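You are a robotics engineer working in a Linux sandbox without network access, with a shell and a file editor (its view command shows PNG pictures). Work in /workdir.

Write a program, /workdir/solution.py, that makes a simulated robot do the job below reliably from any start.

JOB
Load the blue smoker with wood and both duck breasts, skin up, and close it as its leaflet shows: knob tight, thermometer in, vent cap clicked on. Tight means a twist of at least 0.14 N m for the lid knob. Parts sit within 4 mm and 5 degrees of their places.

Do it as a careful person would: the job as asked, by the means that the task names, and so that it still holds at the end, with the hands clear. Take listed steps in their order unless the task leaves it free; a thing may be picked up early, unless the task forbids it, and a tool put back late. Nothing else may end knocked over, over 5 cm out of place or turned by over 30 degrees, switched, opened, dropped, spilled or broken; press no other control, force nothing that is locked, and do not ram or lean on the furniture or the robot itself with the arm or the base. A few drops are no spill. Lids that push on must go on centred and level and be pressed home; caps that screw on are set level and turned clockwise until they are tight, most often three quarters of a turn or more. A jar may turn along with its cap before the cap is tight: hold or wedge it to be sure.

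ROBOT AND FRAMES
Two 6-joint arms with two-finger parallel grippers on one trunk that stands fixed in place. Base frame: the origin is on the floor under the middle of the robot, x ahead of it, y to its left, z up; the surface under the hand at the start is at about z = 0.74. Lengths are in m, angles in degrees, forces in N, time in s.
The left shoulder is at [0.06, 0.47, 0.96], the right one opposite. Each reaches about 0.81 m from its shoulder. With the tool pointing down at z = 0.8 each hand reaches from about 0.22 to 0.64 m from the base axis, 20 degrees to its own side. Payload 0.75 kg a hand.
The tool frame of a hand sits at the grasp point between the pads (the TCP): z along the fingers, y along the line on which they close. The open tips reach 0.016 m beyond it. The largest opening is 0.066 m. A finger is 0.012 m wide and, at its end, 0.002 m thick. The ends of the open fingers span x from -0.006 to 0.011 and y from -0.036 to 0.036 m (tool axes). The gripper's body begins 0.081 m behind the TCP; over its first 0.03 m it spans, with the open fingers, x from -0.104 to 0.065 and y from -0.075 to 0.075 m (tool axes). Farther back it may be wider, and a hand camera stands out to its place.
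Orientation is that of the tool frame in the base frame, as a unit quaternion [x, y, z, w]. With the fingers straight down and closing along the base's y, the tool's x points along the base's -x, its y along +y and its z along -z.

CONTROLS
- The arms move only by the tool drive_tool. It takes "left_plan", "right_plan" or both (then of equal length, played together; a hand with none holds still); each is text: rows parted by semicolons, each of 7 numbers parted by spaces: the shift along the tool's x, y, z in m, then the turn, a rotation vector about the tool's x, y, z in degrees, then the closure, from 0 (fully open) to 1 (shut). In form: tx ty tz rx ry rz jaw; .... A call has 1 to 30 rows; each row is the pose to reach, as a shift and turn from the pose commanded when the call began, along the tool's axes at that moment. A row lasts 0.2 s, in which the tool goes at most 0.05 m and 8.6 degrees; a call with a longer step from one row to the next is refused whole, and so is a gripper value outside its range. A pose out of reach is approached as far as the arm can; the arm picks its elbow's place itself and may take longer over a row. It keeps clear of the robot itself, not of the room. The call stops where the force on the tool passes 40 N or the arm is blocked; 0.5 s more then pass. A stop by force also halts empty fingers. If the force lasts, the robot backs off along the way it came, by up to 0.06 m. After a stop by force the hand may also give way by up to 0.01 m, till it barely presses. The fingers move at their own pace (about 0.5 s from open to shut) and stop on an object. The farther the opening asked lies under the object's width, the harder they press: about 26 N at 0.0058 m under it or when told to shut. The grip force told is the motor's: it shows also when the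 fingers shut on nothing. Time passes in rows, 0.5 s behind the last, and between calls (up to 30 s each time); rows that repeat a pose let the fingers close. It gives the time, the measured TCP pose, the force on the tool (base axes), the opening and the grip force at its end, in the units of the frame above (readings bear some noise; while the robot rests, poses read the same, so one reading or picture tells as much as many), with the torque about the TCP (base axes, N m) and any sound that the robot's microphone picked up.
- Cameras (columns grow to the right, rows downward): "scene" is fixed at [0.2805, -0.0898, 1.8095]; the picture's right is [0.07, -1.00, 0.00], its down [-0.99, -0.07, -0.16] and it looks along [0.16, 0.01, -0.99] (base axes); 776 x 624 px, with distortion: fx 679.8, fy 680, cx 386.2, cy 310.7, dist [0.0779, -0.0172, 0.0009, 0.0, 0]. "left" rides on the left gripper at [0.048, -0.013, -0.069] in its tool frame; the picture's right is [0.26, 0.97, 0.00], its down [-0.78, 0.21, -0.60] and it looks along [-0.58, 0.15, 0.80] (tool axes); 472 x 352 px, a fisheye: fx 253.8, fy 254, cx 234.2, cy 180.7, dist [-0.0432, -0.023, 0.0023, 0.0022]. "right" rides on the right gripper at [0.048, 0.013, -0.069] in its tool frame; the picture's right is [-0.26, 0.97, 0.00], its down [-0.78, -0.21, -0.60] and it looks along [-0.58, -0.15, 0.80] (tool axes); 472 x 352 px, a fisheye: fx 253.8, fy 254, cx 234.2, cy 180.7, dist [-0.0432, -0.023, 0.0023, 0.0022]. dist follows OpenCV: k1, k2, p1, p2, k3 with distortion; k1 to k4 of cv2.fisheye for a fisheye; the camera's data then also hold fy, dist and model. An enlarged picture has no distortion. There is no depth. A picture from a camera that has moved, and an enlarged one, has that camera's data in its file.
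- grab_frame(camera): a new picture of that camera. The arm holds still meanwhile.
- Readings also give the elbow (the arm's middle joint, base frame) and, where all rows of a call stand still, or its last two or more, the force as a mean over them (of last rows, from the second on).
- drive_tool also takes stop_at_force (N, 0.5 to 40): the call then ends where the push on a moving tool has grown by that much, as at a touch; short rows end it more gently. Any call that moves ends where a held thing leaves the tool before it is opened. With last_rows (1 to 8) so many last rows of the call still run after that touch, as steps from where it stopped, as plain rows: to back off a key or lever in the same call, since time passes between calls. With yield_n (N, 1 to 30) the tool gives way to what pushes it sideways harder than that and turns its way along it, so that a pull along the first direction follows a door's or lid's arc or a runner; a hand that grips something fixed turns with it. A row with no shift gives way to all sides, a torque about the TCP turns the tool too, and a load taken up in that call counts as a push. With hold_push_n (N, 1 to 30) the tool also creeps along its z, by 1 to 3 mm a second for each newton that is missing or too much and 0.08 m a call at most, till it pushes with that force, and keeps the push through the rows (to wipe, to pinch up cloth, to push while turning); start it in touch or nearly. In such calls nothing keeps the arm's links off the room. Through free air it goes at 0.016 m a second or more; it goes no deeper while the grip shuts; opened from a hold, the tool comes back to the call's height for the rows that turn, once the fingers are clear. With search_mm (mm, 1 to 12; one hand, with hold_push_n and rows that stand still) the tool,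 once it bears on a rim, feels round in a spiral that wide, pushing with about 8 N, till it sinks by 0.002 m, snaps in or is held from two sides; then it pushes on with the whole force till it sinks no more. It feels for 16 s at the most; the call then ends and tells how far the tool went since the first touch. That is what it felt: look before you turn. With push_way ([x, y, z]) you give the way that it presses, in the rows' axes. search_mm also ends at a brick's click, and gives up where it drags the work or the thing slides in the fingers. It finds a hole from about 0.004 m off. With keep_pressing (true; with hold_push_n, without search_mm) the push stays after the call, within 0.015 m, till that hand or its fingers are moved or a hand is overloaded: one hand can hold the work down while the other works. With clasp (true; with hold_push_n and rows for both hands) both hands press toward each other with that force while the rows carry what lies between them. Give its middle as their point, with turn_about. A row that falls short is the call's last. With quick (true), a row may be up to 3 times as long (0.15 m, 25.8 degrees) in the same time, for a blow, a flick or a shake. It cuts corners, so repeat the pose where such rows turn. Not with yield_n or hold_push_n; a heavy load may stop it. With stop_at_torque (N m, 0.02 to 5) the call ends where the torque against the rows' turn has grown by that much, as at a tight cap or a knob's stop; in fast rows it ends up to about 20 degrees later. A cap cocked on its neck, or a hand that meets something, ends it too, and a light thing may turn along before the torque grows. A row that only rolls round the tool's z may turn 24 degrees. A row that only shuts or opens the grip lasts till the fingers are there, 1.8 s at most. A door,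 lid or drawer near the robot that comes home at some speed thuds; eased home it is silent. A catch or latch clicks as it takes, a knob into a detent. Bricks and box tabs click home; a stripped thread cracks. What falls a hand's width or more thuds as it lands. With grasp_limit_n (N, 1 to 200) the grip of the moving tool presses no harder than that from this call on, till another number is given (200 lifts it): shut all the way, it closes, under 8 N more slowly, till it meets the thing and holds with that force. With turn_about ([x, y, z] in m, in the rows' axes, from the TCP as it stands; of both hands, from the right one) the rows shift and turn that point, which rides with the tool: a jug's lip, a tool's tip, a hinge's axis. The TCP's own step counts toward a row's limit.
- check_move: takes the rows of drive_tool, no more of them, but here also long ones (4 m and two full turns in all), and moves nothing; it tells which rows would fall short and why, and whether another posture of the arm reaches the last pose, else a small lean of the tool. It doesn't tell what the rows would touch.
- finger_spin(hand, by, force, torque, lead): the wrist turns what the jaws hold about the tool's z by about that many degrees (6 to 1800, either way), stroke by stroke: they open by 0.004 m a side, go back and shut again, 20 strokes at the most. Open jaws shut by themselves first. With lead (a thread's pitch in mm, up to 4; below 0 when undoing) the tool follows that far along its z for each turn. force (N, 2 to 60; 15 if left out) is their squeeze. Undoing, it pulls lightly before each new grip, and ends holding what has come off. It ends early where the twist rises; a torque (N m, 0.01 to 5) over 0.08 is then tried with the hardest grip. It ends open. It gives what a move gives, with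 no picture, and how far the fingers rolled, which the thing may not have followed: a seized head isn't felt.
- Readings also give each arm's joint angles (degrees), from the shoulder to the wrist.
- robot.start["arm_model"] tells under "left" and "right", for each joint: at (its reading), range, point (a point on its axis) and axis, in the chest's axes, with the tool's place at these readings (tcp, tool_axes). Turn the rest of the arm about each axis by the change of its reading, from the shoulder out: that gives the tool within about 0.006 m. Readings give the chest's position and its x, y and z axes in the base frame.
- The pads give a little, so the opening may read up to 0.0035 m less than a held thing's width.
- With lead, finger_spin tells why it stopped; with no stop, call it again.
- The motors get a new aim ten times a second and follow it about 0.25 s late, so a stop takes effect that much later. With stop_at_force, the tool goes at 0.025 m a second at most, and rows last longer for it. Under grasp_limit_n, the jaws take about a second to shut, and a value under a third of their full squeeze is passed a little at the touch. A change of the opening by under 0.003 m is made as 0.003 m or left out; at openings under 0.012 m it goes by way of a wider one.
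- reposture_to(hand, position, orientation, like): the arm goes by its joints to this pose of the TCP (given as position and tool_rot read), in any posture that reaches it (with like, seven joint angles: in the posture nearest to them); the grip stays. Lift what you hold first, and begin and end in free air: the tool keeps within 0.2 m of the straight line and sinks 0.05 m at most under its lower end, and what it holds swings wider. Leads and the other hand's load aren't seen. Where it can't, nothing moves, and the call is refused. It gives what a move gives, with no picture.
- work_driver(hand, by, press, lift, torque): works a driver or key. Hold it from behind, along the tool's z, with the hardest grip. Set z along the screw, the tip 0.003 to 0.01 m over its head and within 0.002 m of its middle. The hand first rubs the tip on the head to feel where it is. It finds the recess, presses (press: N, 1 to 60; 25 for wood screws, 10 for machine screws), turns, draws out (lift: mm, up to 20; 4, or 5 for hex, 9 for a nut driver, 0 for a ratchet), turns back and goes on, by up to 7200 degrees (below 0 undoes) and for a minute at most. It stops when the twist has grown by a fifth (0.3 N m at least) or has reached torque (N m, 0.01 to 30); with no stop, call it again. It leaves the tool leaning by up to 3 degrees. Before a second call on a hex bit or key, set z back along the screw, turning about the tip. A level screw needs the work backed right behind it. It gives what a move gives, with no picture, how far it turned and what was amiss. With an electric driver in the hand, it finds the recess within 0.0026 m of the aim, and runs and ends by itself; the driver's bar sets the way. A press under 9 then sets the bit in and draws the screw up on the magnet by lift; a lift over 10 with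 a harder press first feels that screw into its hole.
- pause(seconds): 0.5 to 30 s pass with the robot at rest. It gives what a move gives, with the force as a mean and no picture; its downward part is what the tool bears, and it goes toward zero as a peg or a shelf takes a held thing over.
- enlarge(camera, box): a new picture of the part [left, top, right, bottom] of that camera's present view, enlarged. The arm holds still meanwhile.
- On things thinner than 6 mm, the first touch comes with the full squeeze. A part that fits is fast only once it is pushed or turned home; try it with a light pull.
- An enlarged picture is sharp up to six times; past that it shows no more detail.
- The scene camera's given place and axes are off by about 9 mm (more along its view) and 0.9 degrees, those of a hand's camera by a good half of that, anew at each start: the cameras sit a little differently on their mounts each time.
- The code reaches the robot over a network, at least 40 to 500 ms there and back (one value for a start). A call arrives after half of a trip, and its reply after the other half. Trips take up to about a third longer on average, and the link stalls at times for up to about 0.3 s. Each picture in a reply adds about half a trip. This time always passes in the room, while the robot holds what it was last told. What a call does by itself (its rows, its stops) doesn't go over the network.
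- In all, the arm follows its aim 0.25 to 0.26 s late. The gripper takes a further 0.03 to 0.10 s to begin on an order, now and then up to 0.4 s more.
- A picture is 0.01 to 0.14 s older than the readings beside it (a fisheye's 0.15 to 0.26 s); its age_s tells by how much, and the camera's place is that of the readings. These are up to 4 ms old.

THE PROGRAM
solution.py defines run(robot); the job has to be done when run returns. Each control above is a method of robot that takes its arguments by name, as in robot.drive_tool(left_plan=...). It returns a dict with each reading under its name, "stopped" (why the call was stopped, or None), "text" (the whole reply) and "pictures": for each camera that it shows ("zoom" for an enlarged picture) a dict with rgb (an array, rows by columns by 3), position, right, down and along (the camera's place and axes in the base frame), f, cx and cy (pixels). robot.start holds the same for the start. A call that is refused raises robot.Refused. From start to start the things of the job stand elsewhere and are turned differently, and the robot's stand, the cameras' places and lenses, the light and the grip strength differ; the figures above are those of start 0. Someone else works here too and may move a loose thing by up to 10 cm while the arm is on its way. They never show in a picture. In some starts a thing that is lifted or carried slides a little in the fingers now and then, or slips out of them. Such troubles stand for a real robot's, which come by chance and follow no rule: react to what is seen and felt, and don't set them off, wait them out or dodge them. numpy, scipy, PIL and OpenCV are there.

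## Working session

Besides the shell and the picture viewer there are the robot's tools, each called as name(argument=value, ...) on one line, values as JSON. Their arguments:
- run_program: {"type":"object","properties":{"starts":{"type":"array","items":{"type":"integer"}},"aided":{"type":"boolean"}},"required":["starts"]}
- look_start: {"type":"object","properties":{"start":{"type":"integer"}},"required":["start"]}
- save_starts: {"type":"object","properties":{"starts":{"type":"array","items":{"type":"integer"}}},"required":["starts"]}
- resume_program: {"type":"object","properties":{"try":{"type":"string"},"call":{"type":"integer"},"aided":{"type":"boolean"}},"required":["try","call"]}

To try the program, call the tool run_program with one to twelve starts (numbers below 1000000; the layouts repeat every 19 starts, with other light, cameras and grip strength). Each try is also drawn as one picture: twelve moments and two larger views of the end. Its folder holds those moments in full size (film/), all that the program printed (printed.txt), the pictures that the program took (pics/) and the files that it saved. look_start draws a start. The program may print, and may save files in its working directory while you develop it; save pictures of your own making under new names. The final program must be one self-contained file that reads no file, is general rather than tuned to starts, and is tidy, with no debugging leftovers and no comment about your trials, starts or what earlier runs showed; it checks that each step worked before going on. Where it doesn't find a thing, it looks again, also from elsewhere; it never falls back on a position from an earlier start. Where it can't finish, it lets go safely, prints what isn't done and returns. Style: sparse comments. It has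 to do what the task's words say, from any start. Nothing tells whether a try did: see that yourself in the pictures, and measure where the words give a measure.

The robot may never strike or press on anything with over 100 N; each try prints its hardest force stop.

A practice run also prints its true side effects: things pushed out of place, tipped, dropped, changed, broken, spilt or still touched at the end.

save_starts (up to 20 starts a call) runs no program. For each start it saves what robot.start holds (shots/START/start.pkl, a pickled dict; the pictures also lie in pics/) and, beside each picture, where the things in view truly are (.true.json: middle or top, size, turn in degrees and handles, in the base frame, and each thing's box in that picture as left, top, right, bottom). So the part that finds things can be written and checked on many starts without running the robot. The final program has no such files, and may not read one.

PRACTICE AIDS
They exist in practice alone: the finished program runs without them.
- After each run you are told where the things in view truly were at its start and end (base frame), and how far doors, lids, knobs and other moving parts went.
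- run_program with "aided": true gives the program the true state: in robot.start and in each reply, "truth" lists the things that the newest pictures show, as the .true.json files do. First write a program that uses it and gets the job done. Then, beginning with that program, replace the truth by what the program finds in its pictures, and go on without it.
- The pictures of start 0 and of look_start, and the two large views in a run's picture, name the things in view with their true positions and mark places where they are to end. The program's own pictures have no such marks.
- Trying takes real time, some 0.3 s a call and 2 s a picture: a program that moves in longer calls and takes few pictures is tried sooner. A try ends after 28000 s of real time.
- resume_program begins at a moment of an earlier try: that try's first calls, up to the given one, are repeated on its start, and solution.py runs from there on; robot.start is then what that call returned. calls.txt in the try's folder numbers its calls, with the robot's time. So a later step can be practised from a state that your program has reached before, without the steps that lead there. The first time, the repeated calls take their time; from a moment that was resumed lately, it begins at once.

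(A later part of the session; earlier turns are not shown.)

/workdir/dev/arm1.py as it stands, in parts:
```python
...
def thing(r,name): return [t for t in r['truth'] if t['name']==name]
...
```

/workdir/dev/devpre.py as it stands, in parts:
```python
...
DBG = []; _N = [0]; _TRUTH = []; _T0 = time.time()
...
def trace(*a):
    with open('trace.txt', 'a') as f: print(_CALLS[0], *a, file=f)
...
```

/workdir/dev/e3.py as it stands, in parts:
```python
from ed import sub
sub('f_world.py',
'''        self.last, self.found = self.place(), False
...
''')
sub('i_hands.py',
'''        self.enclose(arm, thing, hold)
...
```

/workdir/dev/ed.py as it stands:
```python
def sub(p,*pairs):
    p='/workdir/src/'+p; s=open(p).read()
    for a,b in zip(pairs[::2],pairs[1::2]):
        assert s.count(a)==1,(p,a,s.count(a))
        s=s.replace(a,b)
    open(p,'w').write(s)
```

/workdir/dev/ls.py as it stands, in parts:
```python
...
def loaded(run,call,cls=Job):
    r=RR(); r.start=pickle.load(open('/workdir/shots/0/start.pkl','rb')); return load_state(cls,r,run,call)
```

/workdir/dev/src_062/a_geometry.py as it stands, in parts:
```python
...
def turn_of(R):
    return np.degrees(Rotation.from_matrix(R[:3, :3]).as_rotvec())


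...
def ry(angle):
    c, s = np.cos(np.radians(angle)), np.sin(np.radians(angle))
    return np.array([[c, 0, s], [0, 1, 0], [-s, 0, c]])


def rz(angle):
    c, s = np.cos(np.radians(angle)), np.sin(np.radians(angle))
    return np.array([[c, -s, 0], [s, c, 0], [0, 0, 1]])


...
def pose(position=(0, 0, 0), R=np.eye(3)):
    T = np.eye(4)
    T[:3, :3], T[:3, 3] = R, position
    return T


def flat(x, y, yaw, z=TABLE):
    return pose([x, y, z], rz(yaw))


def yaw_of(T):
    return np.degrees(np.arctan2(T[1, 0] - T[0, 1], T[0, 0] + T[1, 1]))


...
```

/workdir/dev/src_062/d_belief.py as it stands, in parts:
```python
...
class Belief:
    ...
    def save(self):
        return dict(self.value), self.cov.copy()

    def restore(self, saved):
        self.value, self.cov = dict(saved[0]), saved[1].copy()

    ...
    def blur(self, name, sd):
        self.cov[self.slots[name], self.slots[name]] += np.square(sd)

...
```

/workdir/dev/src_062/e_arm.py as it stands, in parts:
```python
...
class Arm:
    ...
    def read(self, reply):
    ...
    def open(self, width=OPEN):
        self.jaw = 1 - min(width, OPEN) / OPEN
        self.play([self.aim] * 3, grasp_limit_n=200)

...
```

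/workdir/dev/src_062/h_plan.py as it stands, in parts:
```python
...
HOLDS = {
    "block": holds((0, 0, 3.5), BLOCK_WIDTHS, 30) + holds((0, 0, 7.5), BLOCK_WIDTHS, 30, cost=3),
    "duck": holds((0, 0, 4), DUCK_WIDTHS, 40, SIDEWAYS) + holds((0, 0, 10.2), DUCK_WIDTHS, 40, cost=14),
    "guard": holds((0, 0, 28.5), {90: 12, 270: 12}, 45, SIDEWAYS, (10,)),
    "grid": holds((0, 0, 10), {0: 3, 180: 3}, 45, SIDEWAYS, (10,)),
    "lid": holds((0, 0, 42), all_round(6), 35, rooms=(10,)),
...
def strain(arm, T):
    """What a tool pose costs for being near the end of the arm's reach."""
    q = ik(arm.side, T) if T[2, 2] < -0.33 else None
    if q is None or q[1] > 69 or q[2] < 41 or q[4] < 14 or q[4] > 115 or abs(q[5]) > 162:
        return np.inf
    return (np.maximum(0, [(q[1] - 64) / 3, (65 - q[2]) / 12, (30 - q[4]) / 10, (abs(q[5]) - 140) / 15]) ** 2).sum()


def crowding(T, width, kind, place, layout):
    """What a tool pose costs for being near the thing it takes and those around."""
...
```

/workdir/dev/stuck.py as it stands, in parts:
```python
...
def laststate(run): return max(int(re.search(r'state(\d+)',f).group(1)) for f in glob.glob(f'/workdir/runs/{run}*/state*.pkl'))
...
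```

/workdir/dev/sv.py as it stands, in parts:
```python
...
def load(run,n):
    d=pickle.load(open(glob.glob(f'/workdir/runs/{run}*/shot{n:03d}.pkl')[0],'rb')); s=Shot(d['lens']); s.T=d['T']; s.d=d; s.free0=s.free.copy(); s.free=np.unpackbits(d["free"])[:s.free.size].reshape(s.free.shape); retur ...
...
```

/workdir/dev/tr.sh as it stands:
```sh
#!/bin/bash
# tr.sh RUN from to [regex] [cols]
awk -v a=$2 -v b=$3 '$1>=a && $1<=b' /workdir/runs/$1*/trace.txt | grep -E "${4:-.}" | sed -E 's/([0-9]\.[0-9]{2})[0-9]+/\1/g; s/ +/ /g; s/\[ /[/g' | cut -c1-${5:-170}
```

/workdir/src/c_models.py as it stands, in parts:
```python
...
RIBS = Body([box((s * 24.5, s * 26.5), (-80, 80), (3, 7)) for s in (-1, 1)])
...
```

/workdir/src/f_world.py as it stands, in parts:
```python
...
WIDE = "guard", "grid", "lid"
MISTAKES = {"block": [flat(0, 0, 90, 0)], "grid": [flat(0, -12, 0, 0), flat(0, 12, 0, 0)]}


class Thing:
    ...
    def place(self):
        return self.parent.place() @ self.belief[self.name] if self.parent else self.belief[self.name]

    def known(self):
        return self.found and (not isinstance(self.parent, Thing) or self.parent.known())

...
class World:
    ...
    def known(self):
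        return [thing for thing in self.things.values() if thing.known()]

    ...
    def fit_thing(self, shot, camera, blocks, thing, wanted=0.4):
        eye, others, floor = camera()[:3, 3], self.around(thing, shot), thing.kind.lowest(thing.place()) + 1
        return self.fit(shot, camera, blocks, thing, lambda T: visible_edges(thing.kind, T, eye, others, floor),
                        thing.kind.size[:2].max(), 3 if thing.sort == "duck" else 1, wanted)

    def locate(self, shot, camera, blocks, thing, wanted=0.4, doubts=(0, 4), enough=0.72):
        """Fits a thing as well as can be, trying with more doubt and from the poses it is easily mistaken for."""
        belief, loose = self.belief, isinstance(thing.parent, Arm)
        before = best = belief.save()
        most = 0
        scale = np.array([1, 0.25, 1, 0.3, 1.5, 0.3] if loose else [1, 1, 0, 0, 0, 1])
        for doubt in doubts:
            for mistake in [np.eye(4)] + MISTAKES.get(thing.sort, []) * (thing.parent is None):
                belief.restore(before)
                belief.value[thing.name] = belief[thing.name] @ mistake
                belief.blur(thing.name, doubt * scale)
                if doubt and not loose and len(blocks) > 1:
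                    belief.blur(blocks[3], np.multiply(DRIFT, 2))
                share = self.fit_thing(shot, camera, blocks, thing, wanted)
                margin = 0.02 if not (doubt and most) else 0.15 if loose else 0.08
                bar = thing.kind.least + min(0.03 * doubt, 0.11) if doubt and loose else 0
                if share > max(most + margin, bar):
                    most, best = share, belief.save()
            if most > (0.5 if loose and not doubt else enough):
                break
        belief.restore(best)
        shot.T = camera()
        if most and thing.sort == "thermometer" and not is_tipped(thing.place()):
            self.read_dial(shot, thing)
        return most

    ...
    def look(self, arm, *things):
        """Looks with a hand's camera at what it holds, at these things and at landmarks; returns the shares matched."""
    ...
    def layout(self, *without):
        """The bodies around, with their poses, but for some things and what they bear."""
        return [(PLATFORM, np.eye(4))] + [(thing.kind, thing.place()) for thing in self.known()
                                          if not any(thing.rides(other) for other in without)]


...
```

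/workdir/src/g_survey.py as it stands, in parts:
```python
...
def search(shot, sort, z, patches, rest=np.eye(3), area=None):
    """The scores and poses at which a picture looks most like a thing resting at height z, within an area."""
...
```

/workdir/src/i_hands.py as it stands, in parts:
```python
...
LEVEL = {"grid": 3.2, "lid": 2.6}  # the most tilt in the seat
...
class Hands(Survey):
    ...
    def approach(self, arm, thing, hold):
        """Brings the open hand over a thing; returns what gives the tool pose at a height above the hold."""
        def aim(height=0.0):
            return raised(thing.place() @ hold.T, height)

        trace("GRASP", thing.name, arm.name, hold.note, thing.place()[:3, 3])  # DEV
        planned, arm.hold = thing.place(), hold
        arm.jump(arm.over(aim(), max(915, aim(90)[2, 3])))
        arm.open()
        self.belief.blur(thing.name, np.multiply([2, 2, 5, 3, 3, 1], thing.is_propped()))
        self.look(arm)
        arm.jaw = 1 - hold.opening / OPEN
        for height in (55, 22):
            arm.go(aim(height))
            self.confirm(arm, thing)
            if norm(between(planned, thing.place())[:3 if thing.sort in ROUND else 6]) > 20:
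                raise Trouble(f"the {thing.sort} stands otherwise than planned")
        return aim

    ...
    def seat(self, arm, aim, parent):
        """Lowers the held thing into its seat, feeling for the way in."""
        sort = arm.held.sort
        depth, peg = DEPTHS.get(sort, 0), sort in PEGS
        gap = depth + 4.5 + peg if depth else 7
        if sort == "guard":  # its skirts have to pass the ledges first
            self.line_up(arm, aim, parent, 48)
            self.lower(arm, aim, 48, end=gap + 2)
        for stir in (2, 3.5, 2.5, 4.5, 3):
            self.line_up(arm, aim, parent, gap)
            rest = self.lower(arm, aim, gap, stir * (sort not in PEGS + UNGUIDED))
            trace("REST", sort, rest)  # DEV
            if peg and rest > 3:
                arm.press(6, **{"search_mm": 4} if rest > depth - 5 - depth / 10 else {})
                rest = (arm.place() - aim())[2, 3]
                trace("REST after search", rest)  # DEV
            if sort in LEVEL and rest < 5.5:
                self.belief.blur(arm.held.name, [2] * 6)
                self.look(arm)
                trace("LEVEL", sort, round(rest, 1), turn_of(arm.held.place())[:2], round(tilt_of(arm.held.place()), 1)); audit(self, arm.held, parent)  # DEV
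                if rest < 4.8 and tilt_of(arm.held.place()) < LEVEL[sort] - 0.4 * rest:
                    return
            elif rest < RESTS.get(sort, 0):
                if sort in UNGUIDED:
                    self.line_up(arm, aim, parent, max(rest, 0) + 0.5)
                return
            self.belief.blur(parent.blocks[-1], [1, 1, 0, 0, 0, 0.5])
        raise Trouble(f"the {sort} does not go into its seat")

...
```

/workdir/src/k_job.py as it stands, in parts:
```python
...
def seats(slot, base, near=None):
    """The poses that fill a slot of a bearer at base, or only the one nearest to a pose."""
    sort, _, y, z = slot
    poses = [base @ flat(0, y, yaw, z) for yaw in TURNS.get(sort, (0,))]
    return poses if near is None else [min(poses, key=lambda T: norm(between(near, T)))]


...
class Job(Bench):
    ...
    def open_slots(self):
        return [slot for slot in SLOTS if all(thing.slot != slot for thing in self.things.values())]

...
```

```bash
cd /workdir/dev; ./tr.sh 064_start231 490 548 "GRASP|!!!|INSPECT|AUDIT grid|REST|LEVEL|play|stirred|lowered|fit grid ok" 175 | awk '/GRASP grid/{f=1} f' | tail -52
```

```text
515 play right 4 dev [-0.2 0.2 0.6 0. -0.2 -0.5] F [1.5 -0.3 5.1] w 22.8 {} 
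516 play right 3 dev [-0.2 0.6 0.5 0.1 0.1 -0.3] F [-21.2 -5.6 3.3] w 22.8 {} 
517 fit grid ok 0.81 122 [0.1 0.1 -0.1 -0. 0.1 0. ] sd [0.6 0.6 0.6 0.2 0.2 0.3]
517 fit grid ok 0.52 81 [-0.1 0. 0. 0. -0. -0. ] sd [0.6 0.6 0.6 0.2 0.2 0.3]
517 fit grid ok 0.61 80 [0.1 0.1 0.1 0. 0. 0. ] sd [0.6 0.6 0.6 0.2 0.2 0.3]
517 AUDIT grid vs world err [4.7 3.3 0.4] yaw 0.4 tilt est 0.1 true 0 
518 play right 5 dev [-0.2 0.6 0.6 0.2 0. -0.3] F [4.9 0.5 4.9] w 2.4 {'grasp_limit_n': 200} 
519 play right 8 dev [-0.2 2.9 1. -0. -0.3 -0.1] F [0.5 -0.9 -8.4] w 2.1 {} 
520 fit grid ok 0.92 101 [0.4 -0.5 0.2 0.2 -2.3 -0.2] sd [1. 1.3 1.3 2.1 1.5 1.5]
521 play right 9 dev [-0.1 3.2 0.4 -0.2 0.1 0.1] F [-1. -0.5 -8.6] w 2.1 {} 
522 play right 30 dev [-0.1 0.2 0.8 0. -0.5 -0.5] F [-0.9 -1.2 3.7] w 2.1 {} 
523 play right 1 dev [-0.1 0.2 0.8 0. -0.5 -0.5] F [0. -2.8 4.3] w 2.1 {} 
524 play right 5 dev [-0.1 0.2 0.3 -0.3 -0.2 0.1] F [3.1 1.9 4.1] w 2.1 {} 
525 fit grid ok 0.71 74 [0.2 -0. 0.4 0.2 -0. -0. ] sd [0.4 0.6 0.5 0.8 0.4 0.5]
525 AUDIT grid vs pan err [0.7 -2.2 3.1] yaw 0.1 tilt est 0.3 true 0 true rel [-3. 0. 75.] yaw 0.0
526 AUDIT grid vs pan err [0.8 -2.2 3.1] yaw 0.1 tilt est 0.3 true 0 true rel [-3. 0. 75.] yaw 0.0
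527 play right 4 dev [-0. 0.4 0.1 -0.1 0.3 -0.2] F [-0.5 -1. 4.2] w 2.1 {} 
528 play right 3 dev [0.1 0.4 0.1 0.1 0.1 -0.1] F [1.7 2.5 3.4] w 2.1 {} 
529 play right 3 dev [-0.2 2.6 0.2 0.4 0.1 -0.5] F [3.1 4.4 -7.3] w 2.1 {} 
530 play right 2 dev [-0.2 2.6 0.1 0.4 0.1 -0.5] F [9.4 13. -5.6] w 2.1 {} 
531 fit grid ok 0.42 53 [-0. 0. 0.1 0.1 0. -0.1] sd [0.4 0.5 0.5 0.7 0.4 0.4]
531 fit grid ok 0.5 59 [-0.4 -0.8 -0.9 -0.5 0.5 0.3] sd [0.6 2.1 2.1 3.1 0.7 0.7]
531 fit grid ok 0.5 58 [-0.4 -0.8 -1. -0.4 0.5 0.4] sd [1.3 5. 5. 7.5 1.5 1.6]
531 fit grid ok 0.45 50 [-1.3 0.4 -7.1 0.3 3.9 -0.3] sd [2.8 11. 11. 16.5 3.3 3.3]
531 AUDIT grid vs pan err [0.9 -2.9 2.6] yaw -0.1 tilt est 0.5 true 0 true rel [-3. -1. 64.] yaw 0.0
532 AUDIT grid vs pan err [0.9 -2.9 2.6] yaw -0.1 tilt est 0.5 true 0 true rel [-3. -1. 64.] yaw 0.0
533 play right 4 dev [-0.2 0.1 0.4 0.3 -0. -0.3] F [-1.2 -4.3 5.9] w 2.1 {} 
534 play right 29 dev [-0.3 0. 0.2 0.3 -0.2 -0.5] F [-4.6 -8.4 4.7] w 2.1 {} 
534 stirred to 9.0 miss [-1.1 -2. -3.7 -0.4 -0.1 0.1]
535 play right 5 dev [-0.1 -0.3 0.2 -0. 0.1 0.1] F [-0.9 -3. 7.9] w 2.1 {} 
535 lowered to 5.2 rest 11.2 [-1. -1.7 -6.1 -0.1 0.1 0.2]
536 play right 6 dev [-0.1 -0.1 0.2 -0. 0. 0.1] F [-0.2 -2.7 7.6] w 2.1 {} 
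536 lowered to 1.3 rest 5.3 [-0.5 -1.2 -3.9 0.2 -0. 0. ]
537 play right 4 dev [-0.2 -0.2 0.2 0.2 0. -0.2] F [1.1 -0.7 14.1] w 2.1 {} 
537 lowered to -2.5 rest 2.9 [-0.9 -1.8 -5.4 0.1 0. -0.2]
537 REST grid 2.85
538 fit grid ok 0.31 33 [-0.3 2. 3.7 4.2 0.8 -1.2] sd [2.1 2.9 2.9 3.6 2.1 2.1]
538 fit grid ok 0.5 55 [-0.2 1. 1. 13.6 0.2 -0.7] sd [2.4 5.4 5.4 7.8 2.5 2.5]
538 fit grid ok 0.49 54 [-0.2 1. 1. 13.8 0.1 -0.6] sd [3.4 11.2 11.2 16.6 3.9 3.9]
538 LEVEL grid 2.9 [-0.2 0.1] 0.2
538 AUDIT grid vs pan err [1. -2.2 1.4] yaw 0.2 tilt est 0.2 true 14 true rel [-4. 0. 48.] yaw 0.0
539 play right 3 dev [0. 1.4 0.3 -0.1 0.1 0.2] F [0.9 1.2 -1.8] w 2.1 {} 
540 play right 3 dev [0. 1.4 0.3 0. -0.2 -0. ] F [0.1 2.9 -1.2] w 10.2 {'grasp_limit_n': 200} 
541 play right 10 dev [0. 2.3 1. -0.1 -0.6 -0. ] F [0.6 0.1 -7.7] w 10.2 {} 
542 AUDIT grid vs pan err [1. -3.2 -1.5] yaw 0.2 tilt est 0.2 true 14 true rel [-5. 0. 48.] yaw 0.0
543 play right 6 dev [-0. 2.5 0.6 -0. -0.1 0.2] F [-1.3 0.2 -8.9] w 10.2 {} 
546 fit grid ok 0.43 155 [-0.2 -3. -0.4 0. 0. -0.1] sd [2.9 2.9 1.6 0.2 0.3 2.5]
546 fit grid ok 0.43 151 [-0.2 -3. -0.4 0. 0. -0.1] sd [4.9 4.9 1.6 0.2 0.3 4.7]
546 INSPECT grid 0.43 [1.1 0.7 46.5] 1.3 0.1
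546 AUDIT grid vs pan err [0.8 -6.1 -1.5] yaw 0.1 tilt est 0.2 true 14 true rel [-5. 0. 48.] yaw 0.0
546 GRASP duck 2 left (0, 10, 8) [394.3 268.9 747.9]
548 play left 3 dev [-0.2 0.3 0.5 0.1 0.3 -0.2] F [-8. 3.3 0.4] w 66.0 {'grasp_limit_n': 200} 
```

```bash
cd /workdir/dev; cat > lv.py <<'E'
import glob,re,numpy as np
rows=[];ins=[]
for d in sorted(glob.glob('/workdir/runs/04[47]*')+glob.glob('/workdir/runs/05[489]*')+glob.glob('/workdir/runs/06*')):
    L=open(d+'/trace.txt').read().split('\n')
    for i,l in enumerate(L):
        if ' LEVEL ' in l:
            c=l.split()[0]; so=l.split()[2]
            fits=[re.search(r'fit \w+ (\w+) ([\d.]+) (\d+)',x).groups() for x in L[max(0,i-25):i] if x.split()[0]==c and 'fit '+so in x]
            m=re.search(r'true (\d+) true rel \[(.*)\]',L[i+1]); tt=int(m.group(1)) if m else -1
            rows.append((so,d[-3:],c,float(l.split()[3]),float(l.split()[-1]),tt,fits))
        if 'INSPECT grid' in l:
            m=re.search(r'true (\d+) true rel',L[i+1]); ins.append((float(l.split()[3]),d[-3:],int(m.group(1)) if m else -1))
for so in('grid','lid'):
    R=[r for r in rows if r[0]==so]; first=lambda r: float(r[6][0][1]) if r[6] else 0
    lvl=[r for r in R if 0<=r[5]<3]; print(so,len(R),'level first-share pct',np.percentile([first(r) for r in lvl],[0,2,5,10,25,50]))
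    for r in R:
        if r[5]>=3 or first(r)<.45: print('  ',r[1:6],' '.join(f[1] for f in r[6]))
print(sorted(ins)[:25], np.percentile([i[0] for i in ins],[10,25,50]))
E
python3 lv.py | cut -c1-600
```

```text
grid 98 level first-share pct [0.46   0.48   0.5175 0.53   0.54   0.57  ]
   ('152', '438', 1.2, 12.9, 13) 0.27 0.63 0.61 0.48
   ('231', '538', 2.9, 0.2, 14) 0.3 0.31 0.5 0.49
lid 108 level first-share pct [0.52   0.62   0.6625 0.68   0.75   0.835 ]
   ('151', '526', 3.1, 1.4, 3) 0.68
   ('158', '625', 3.1, 2.3, 3) 0.84
   ('179', '628', 3.3, 2.3, 3) 0.71
   ('231', '733', 4.9, 2.5, 5) 0.81
   ('231', '744', 4.3, 0.9, 5) 0.84
   ('231', '763', 5.0, 1.9, 5) 0.65
   ('231', '984', 4.9, 0.5, 5) 0.83
   ('231', '1060', 4.3, 1.4, 5) 0.72
   ('231', '1077', 5.2, 1.9, 5) 0.74
   ('231', '1093', 3.9, 1.8, 5) 0.74
   ('231', '1105', 3.8, 1.6, 5) 0.73
   ('231', '1119', 4.0, 1.5, 5) 0.72
[(0.43, '231', 14), (0.44, '231', 14), (0.45, '164', 0), (0.47, '231', 14), (0.48, '136', 0), (0.48, '165', 0), (0.49, '134', 0), (0.49, '147', 0), (0.51, '168', 0), (0.51, '189', 0), (0.52, '138', 0), (0.52, '211', 0), (0.53, '133', 0), (0.53, '171', 0), (0.53, '179', 0), (0.53, '182', 0), (0.53, '218', 0), (0.54, '141', 0), (0.54, '183', 0), (0.54, '194', 0), (0.54, '217', 0), (0.55, '137', 0), (0.55, '145', 0), (0.55, '173', 0), (0.55, '200', 0)] [0.522 0.56  0.61 ]
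```

```bash
cd /workdir/dev; cat > e4.py <<'E'
from ed import sub
sub('f_world.py',
'''MISTAKES = {"block": [flat(0, 0, 90, 0)], "grid": [flat(0, -12, 0, 0), flat(0, 12, 0, 0)]}
''','''MISTAKES = {"block": [flat(0, 0, 90, 0)], "grid": [flat(0, -12, 0, 0), flat(0, 12, 0, 0)]}
COCKED = {"grid": [pose([-8 * s, 0, 2], ry(14 * s)) for s in (-1, 1)]}  # with one side on the pan's rim
''',
'''        for doubt in doubts:
            for mistake in [np.eye(4)] + MISTAKES.get(thing.sort, []) * (thing.parent is None):
''','''        mistakes = COCKED if thing.slot else {} if thing.parent else MISTAKES
        for doubt in doubts:
            for mistake in [np.eye(4)] + mistakes.get(thing.sort, []):
''')
sub('i_hands.py',
'''        for stir in (2, 3.5, 2.5, 4.5, 3):
''','''        for attempt, stir in enumerate((2, 3.5, 2.5, 4.5, 3)):
''',
'''                self.look(arm)
                trace("LEVEL"''','''                seen = self.look(arm)[arm.held] > 0.42 - 0.03 * attempt
                trace("LEVEL"''',
'''                if rest < 4.8 and tilt_of''','''                if seen and rest < 4.8 and tilt_of''')
E
python3 e4.py; cat > ck.py <<'E'
from ls import *
from sv import load
import re
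for d in sorted(glob.glob('/workdir/runs/058*')+glob.glob('/workdir/runs/06[34]*')):
    run=d.split('/')[-1]; L=open(d+'/trace.txt').read().split('\n')
    for i,l in enumerate(L):
        if 'INSPECT grid' in l:
            n=int([re.search(r'zoom #(\d+)',x) for x in L[:i] if 'zoom #' in x][-1].group(1)); st=int([x for x in L[i:] if ' STATE ' in x][0].split()[0])
            j=loaded(run,st); z=load(run,n); g=j.things['grid']; b=j.belief.save(); out=[]
            if not g.parent: continue
            for M in [np.eye(4)]+COCKED['grid']:
                j.belief.restore(b); j.belief.value['grid']=j.belief['grid']@M; j.belief.blur('grid',[2,2,0,0,0,1.5])
                out.append('%.2f'%j.fit_thing(z,j.scene_camera,['scene'],g,.2)); DBG.clear()
            print(run[-3:],*out,end=' | ')
E
python3 ck.py
```

```text
Traceback (most recent call last):
  File "/workdir/dev/ck.py", line 9, in <module>
    j=loaded(run,st); z=load(run,n); g=j.things['grid']; b=j.belief.save(); out=[]
                        ~~~~^^^^^^^
  File "/workdir/dev/sv.py", line 4, in load
    d=pickle.load(open(glob.glob(f'/workdir/runs/{run}*/shot{n:03d}.pkl')[0],'rb')); s=Shot(d['lens']); s.T=d['T']; s.d=d; s.free0=s.free.copy(); s.free=np.unpackbits(d["free"])[:s.free.size].reshape(s.free.shape); return s
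                       ~~~~~~~~~~~~~~~~~~~~~~~~~~~~~~~~~~~~~~~~~~~~~~~~~~^^^
IndexError: list index out of range
```

```bash
cd /workdir/dev; ls ../runs/058*166/shot* 2>/dev/null | wc -l; sed -i "s#/workdir/runs/058\*#/workdir/runs/062*#" ck.py; python3 ck.py
```

```text
0
199 0.74 0.51 0.60 | 200 0.55 0.49 0.45 | 201 0.70 0.47 0.49 | 202 0.66 0.46 0.42 | 203 0.72 0.46 0.44 | 204 0.58 0.52 0.49 | 205 0.57 0.52 0.55 | 206 0.76 0.49 0.60 | 207 0.79 0.54 0.62 | 209 0.66 0.56 0.46 | 210 0.70 0.52 0.49 | 211 0.51 0.48 0.41 | 212 0.66 0.52 0.54 | 213 0.65 0.54 0.53 | 214 0.65 0.51 0.50 | 215 0.64 0.48 0.56 | 216 0.58 0.44 0.54 | 217 0.54 0.42 0.40 | 218 0.53 0.41 0.50 | 219 0.57 0.47 0.46 | 220 0.73 0.47 0.45 | 221 0.72 0.55 0.51 | 222 0.75 0.50 0.47 | 224 0.66 0.66 0.60 | 224 0.65 0.51 0.55 | 225 0.72 0.47 0.51 | 225 0.70 0.50 0.48 | 225 0.69 0.47 0.50 | 226 0.71 0.61 0.51 | 227 0.57 0.40 0.43 | 228 0.74 0.54 0.54 | 228 0.74 0.54 0.53 | 229 0.60 0.46 0.51 | 229 0.61 0.47 0.53 | 230 0.58 0.42 0.41 | 231 0.43 0.43 0.63 | 231 0.44 0.43 0.62 | 231 0.43 0.45 0.61 | 232 0.64 0.49 0.46 | 232 0.63 0.52 0.46 | 233 0.57 0.47 0.52 | 233 0.58 0.45 0.51 | 233 0.59 0.46 0.53 | 233 0.59 0.48 0.52 | 233 0.59 0.46 0.53 | 233 0.60 0.46 0.52 | 233 0.59 0.47 0.51 | 234 0.66 0.46 0.42 | 234 0.66 0.47 0.43 | 234 0.65 0.49 0.44 | 
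```

```bash
cd /workdir/dev; python3 - <<'E'
from ed import sub
sub('f_world.py','margin = 0.02 if not (doubt and most) else','margin = 0.02 if not ((doubt or thing.slot) and most) else')
E
cat > why.py <<'E'
from stuck import *
from collections import Counter
for run in sys.argv[1:]:
    j=loaded(run,laststate(run)); slot=j.open_slots()[0]
    for t in [t for t in j.known() if t.sort==slot[0] and not t.slot]:
        T=t.place(); layout=j.layout(t); goals=seats(slot,j.things['pan'].place()); C=Counter(); best=[]
        print(run,t.name,T[:3,3],turn_of(T@pose(R=rz(-yaw_of(T)))),'board',j.things['board'].place()[:3,3])
        for arm in j.arms:
            for h in HOLDS[t.sort]:
                s=strain(arm,T@h.T)
                if s==np.inf: C['reach']+=1; continue
                c=crowding(T@h.T,h.opening,t.kind,T,layout)
                if c==np.inf: C['pick']+=1; continue
                g=min(strain(arm,G@h.T)+crowding(G@h.T,h.release,t.kind,G,layout+[(RIBS,j.things['pan'].place())]) for G in goals)
                C['goal' if g==np.inf else 'ok']+=1; best.append((round(h.cost+s+c,1),round(g,1),arm.name,h.note,h.point[2].round(1)))
        print('  ',C,sorted(best)[:3], sorted(best,key=lambda b:b[0]+b[1])[:2])
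E
python3 why.py 064_start{223,226,232,225}
```

```text
064_start223 guard [ 274.15 -155.51  736.17] [ 4.72  2.63 -0.  ] board [379.41 263.84 740.57]
   Counter({'reach': 143, 'pick': 137}) [] []
064_start226 duck 2 [300.96  32.13 740.17] [ 1.25  2.6  -0.  ] board [358.99 124.95 739.93]
   Counter({'pick': 450, 'reach': 174}) [] []
064_start232 duck 1 [375.71  88.49 739.64] [-1.13  3.32 -0.  ] board [426.89 175.42 740.37]
   Counter({'pick': 332, 'reach': 292}) [] []
064_start225 duck 2 [359.38 146.06 738.9 ] [1.09 8.43 0.  ] board [371.8  274.82 740.02]
   Counter({'pick': 332, 'reach': 292}) [] []
```

```bash
cd /workdir; ls; ls dev; wc -l src/*.py; df -h . | tail -1
```

```text
dev
pics
runs
shots
solution.py
src
start0
a1.py
a2.py
a3.py
a4.py
arm0.py
arm1.py
b1.py
b2.py
b3.py
b4.py
b5.py
b6.py
b7.py
b8.py
b9.py
ba.py
bad0.pkl
bad10.pkl
base.py
bench.py
bf.py
bt.py
build.sh
c1.py
c2.py
c3.py
cal.pkl
cal.py
cal.txt
cal0.pkl
cal1.py
cal2.py
cal3.py
cal4.py
cal5.py
cal5_0.pkl
cal5_1.pkl
cal6.py
cal_3.pkl
cal_8.pkl
cal_out0.pkl
cal_out1.pkl
cal_truth.pkl
cams.pkl
ck.py
crops.py
cw.py
d3.py
d4.py
devpre.py
dial.py
dial2.py
dial_rows.pkl
dims.py
dk.py
dp.py
dr.py
dr_before.txt
dry.py
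dry_0.txt
dry_10.txt
dry_15.txt
dry_5.txt
e1.py
e100.py
e101.py
e2.py
e3.py
e4.py
e5.py
e6.py
e7.py
e8.py
ed.py
f1.py
f2.py
f3.py
fallback_043.py
fd.py
fin.py
fing.py
fs.py
g1.py
g2.py
g3.py
g4.py
g5.py
g6.py
g7.py
g8.py
g9.py
gb.pkl
gb.py
gbR.pkl
geo.py
gt.py
gt2.py
gtR.pkl
k1.py
k2.py
k3.py
kin0.py
last.py
lay.py
leaf.py
lib.py
lid1.py
lid2.py
lid2_0.pkl
lid2_1.pkl
lid3.py
lid4.py
ls.py
lv.py
m0.png
m1.png
m2.png
m3.png
m3.py
m4.py
main_a.py
main_b.py
main_d.py
main_f.py
main_g.py
main_k.py
main_l.py
main_r.py
main_s.py
main_x.py
mc.py
mc1.txt
mc2.py
mc2.txt
mk.sh
mont.py
mount.pkl
o1.txt
o2.txt
ov.py
panT.pkl
pf.py
rep.sh
s1.py
sets.pkl
sheet.py
sl.py
src_043
src_057
src_061
src_062
st.py
st2.py
st3.py
st4.py
sth.py
stuck.py
sv.py
t1.py
t10.py
t11.py
t12.py
t13.py
t14.py
t15.py
t2.py
t20.py
t207.py
t21.py
t22.py
t23.py
t24.py
t25.py
t26.py
t27.py
t3.py
t30.py
t31.py
t4.py
t5.py
t6.py
t7.py
t8.py
t9.py
tr.sh
v.png
v1.png
vis0.py
why.py
x0.py
x1.py
x2.py
x3.py
x4.py
zs.py
zs2.py
   174 src/a_geometry.py
   123 src/b_camera.py
   206 src/c_models.py
   116 src/d_belief.py
   232 src/e_arm.py
   260 src/f_world.py
   422 src/g_survey.py
   159 src/h_plan.py
   264 src/i_hands.py
   483 src/k_job.py
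     4 src/z_run.py
  2443 total
/dev/vda        252G   45G   38G  55% /
```

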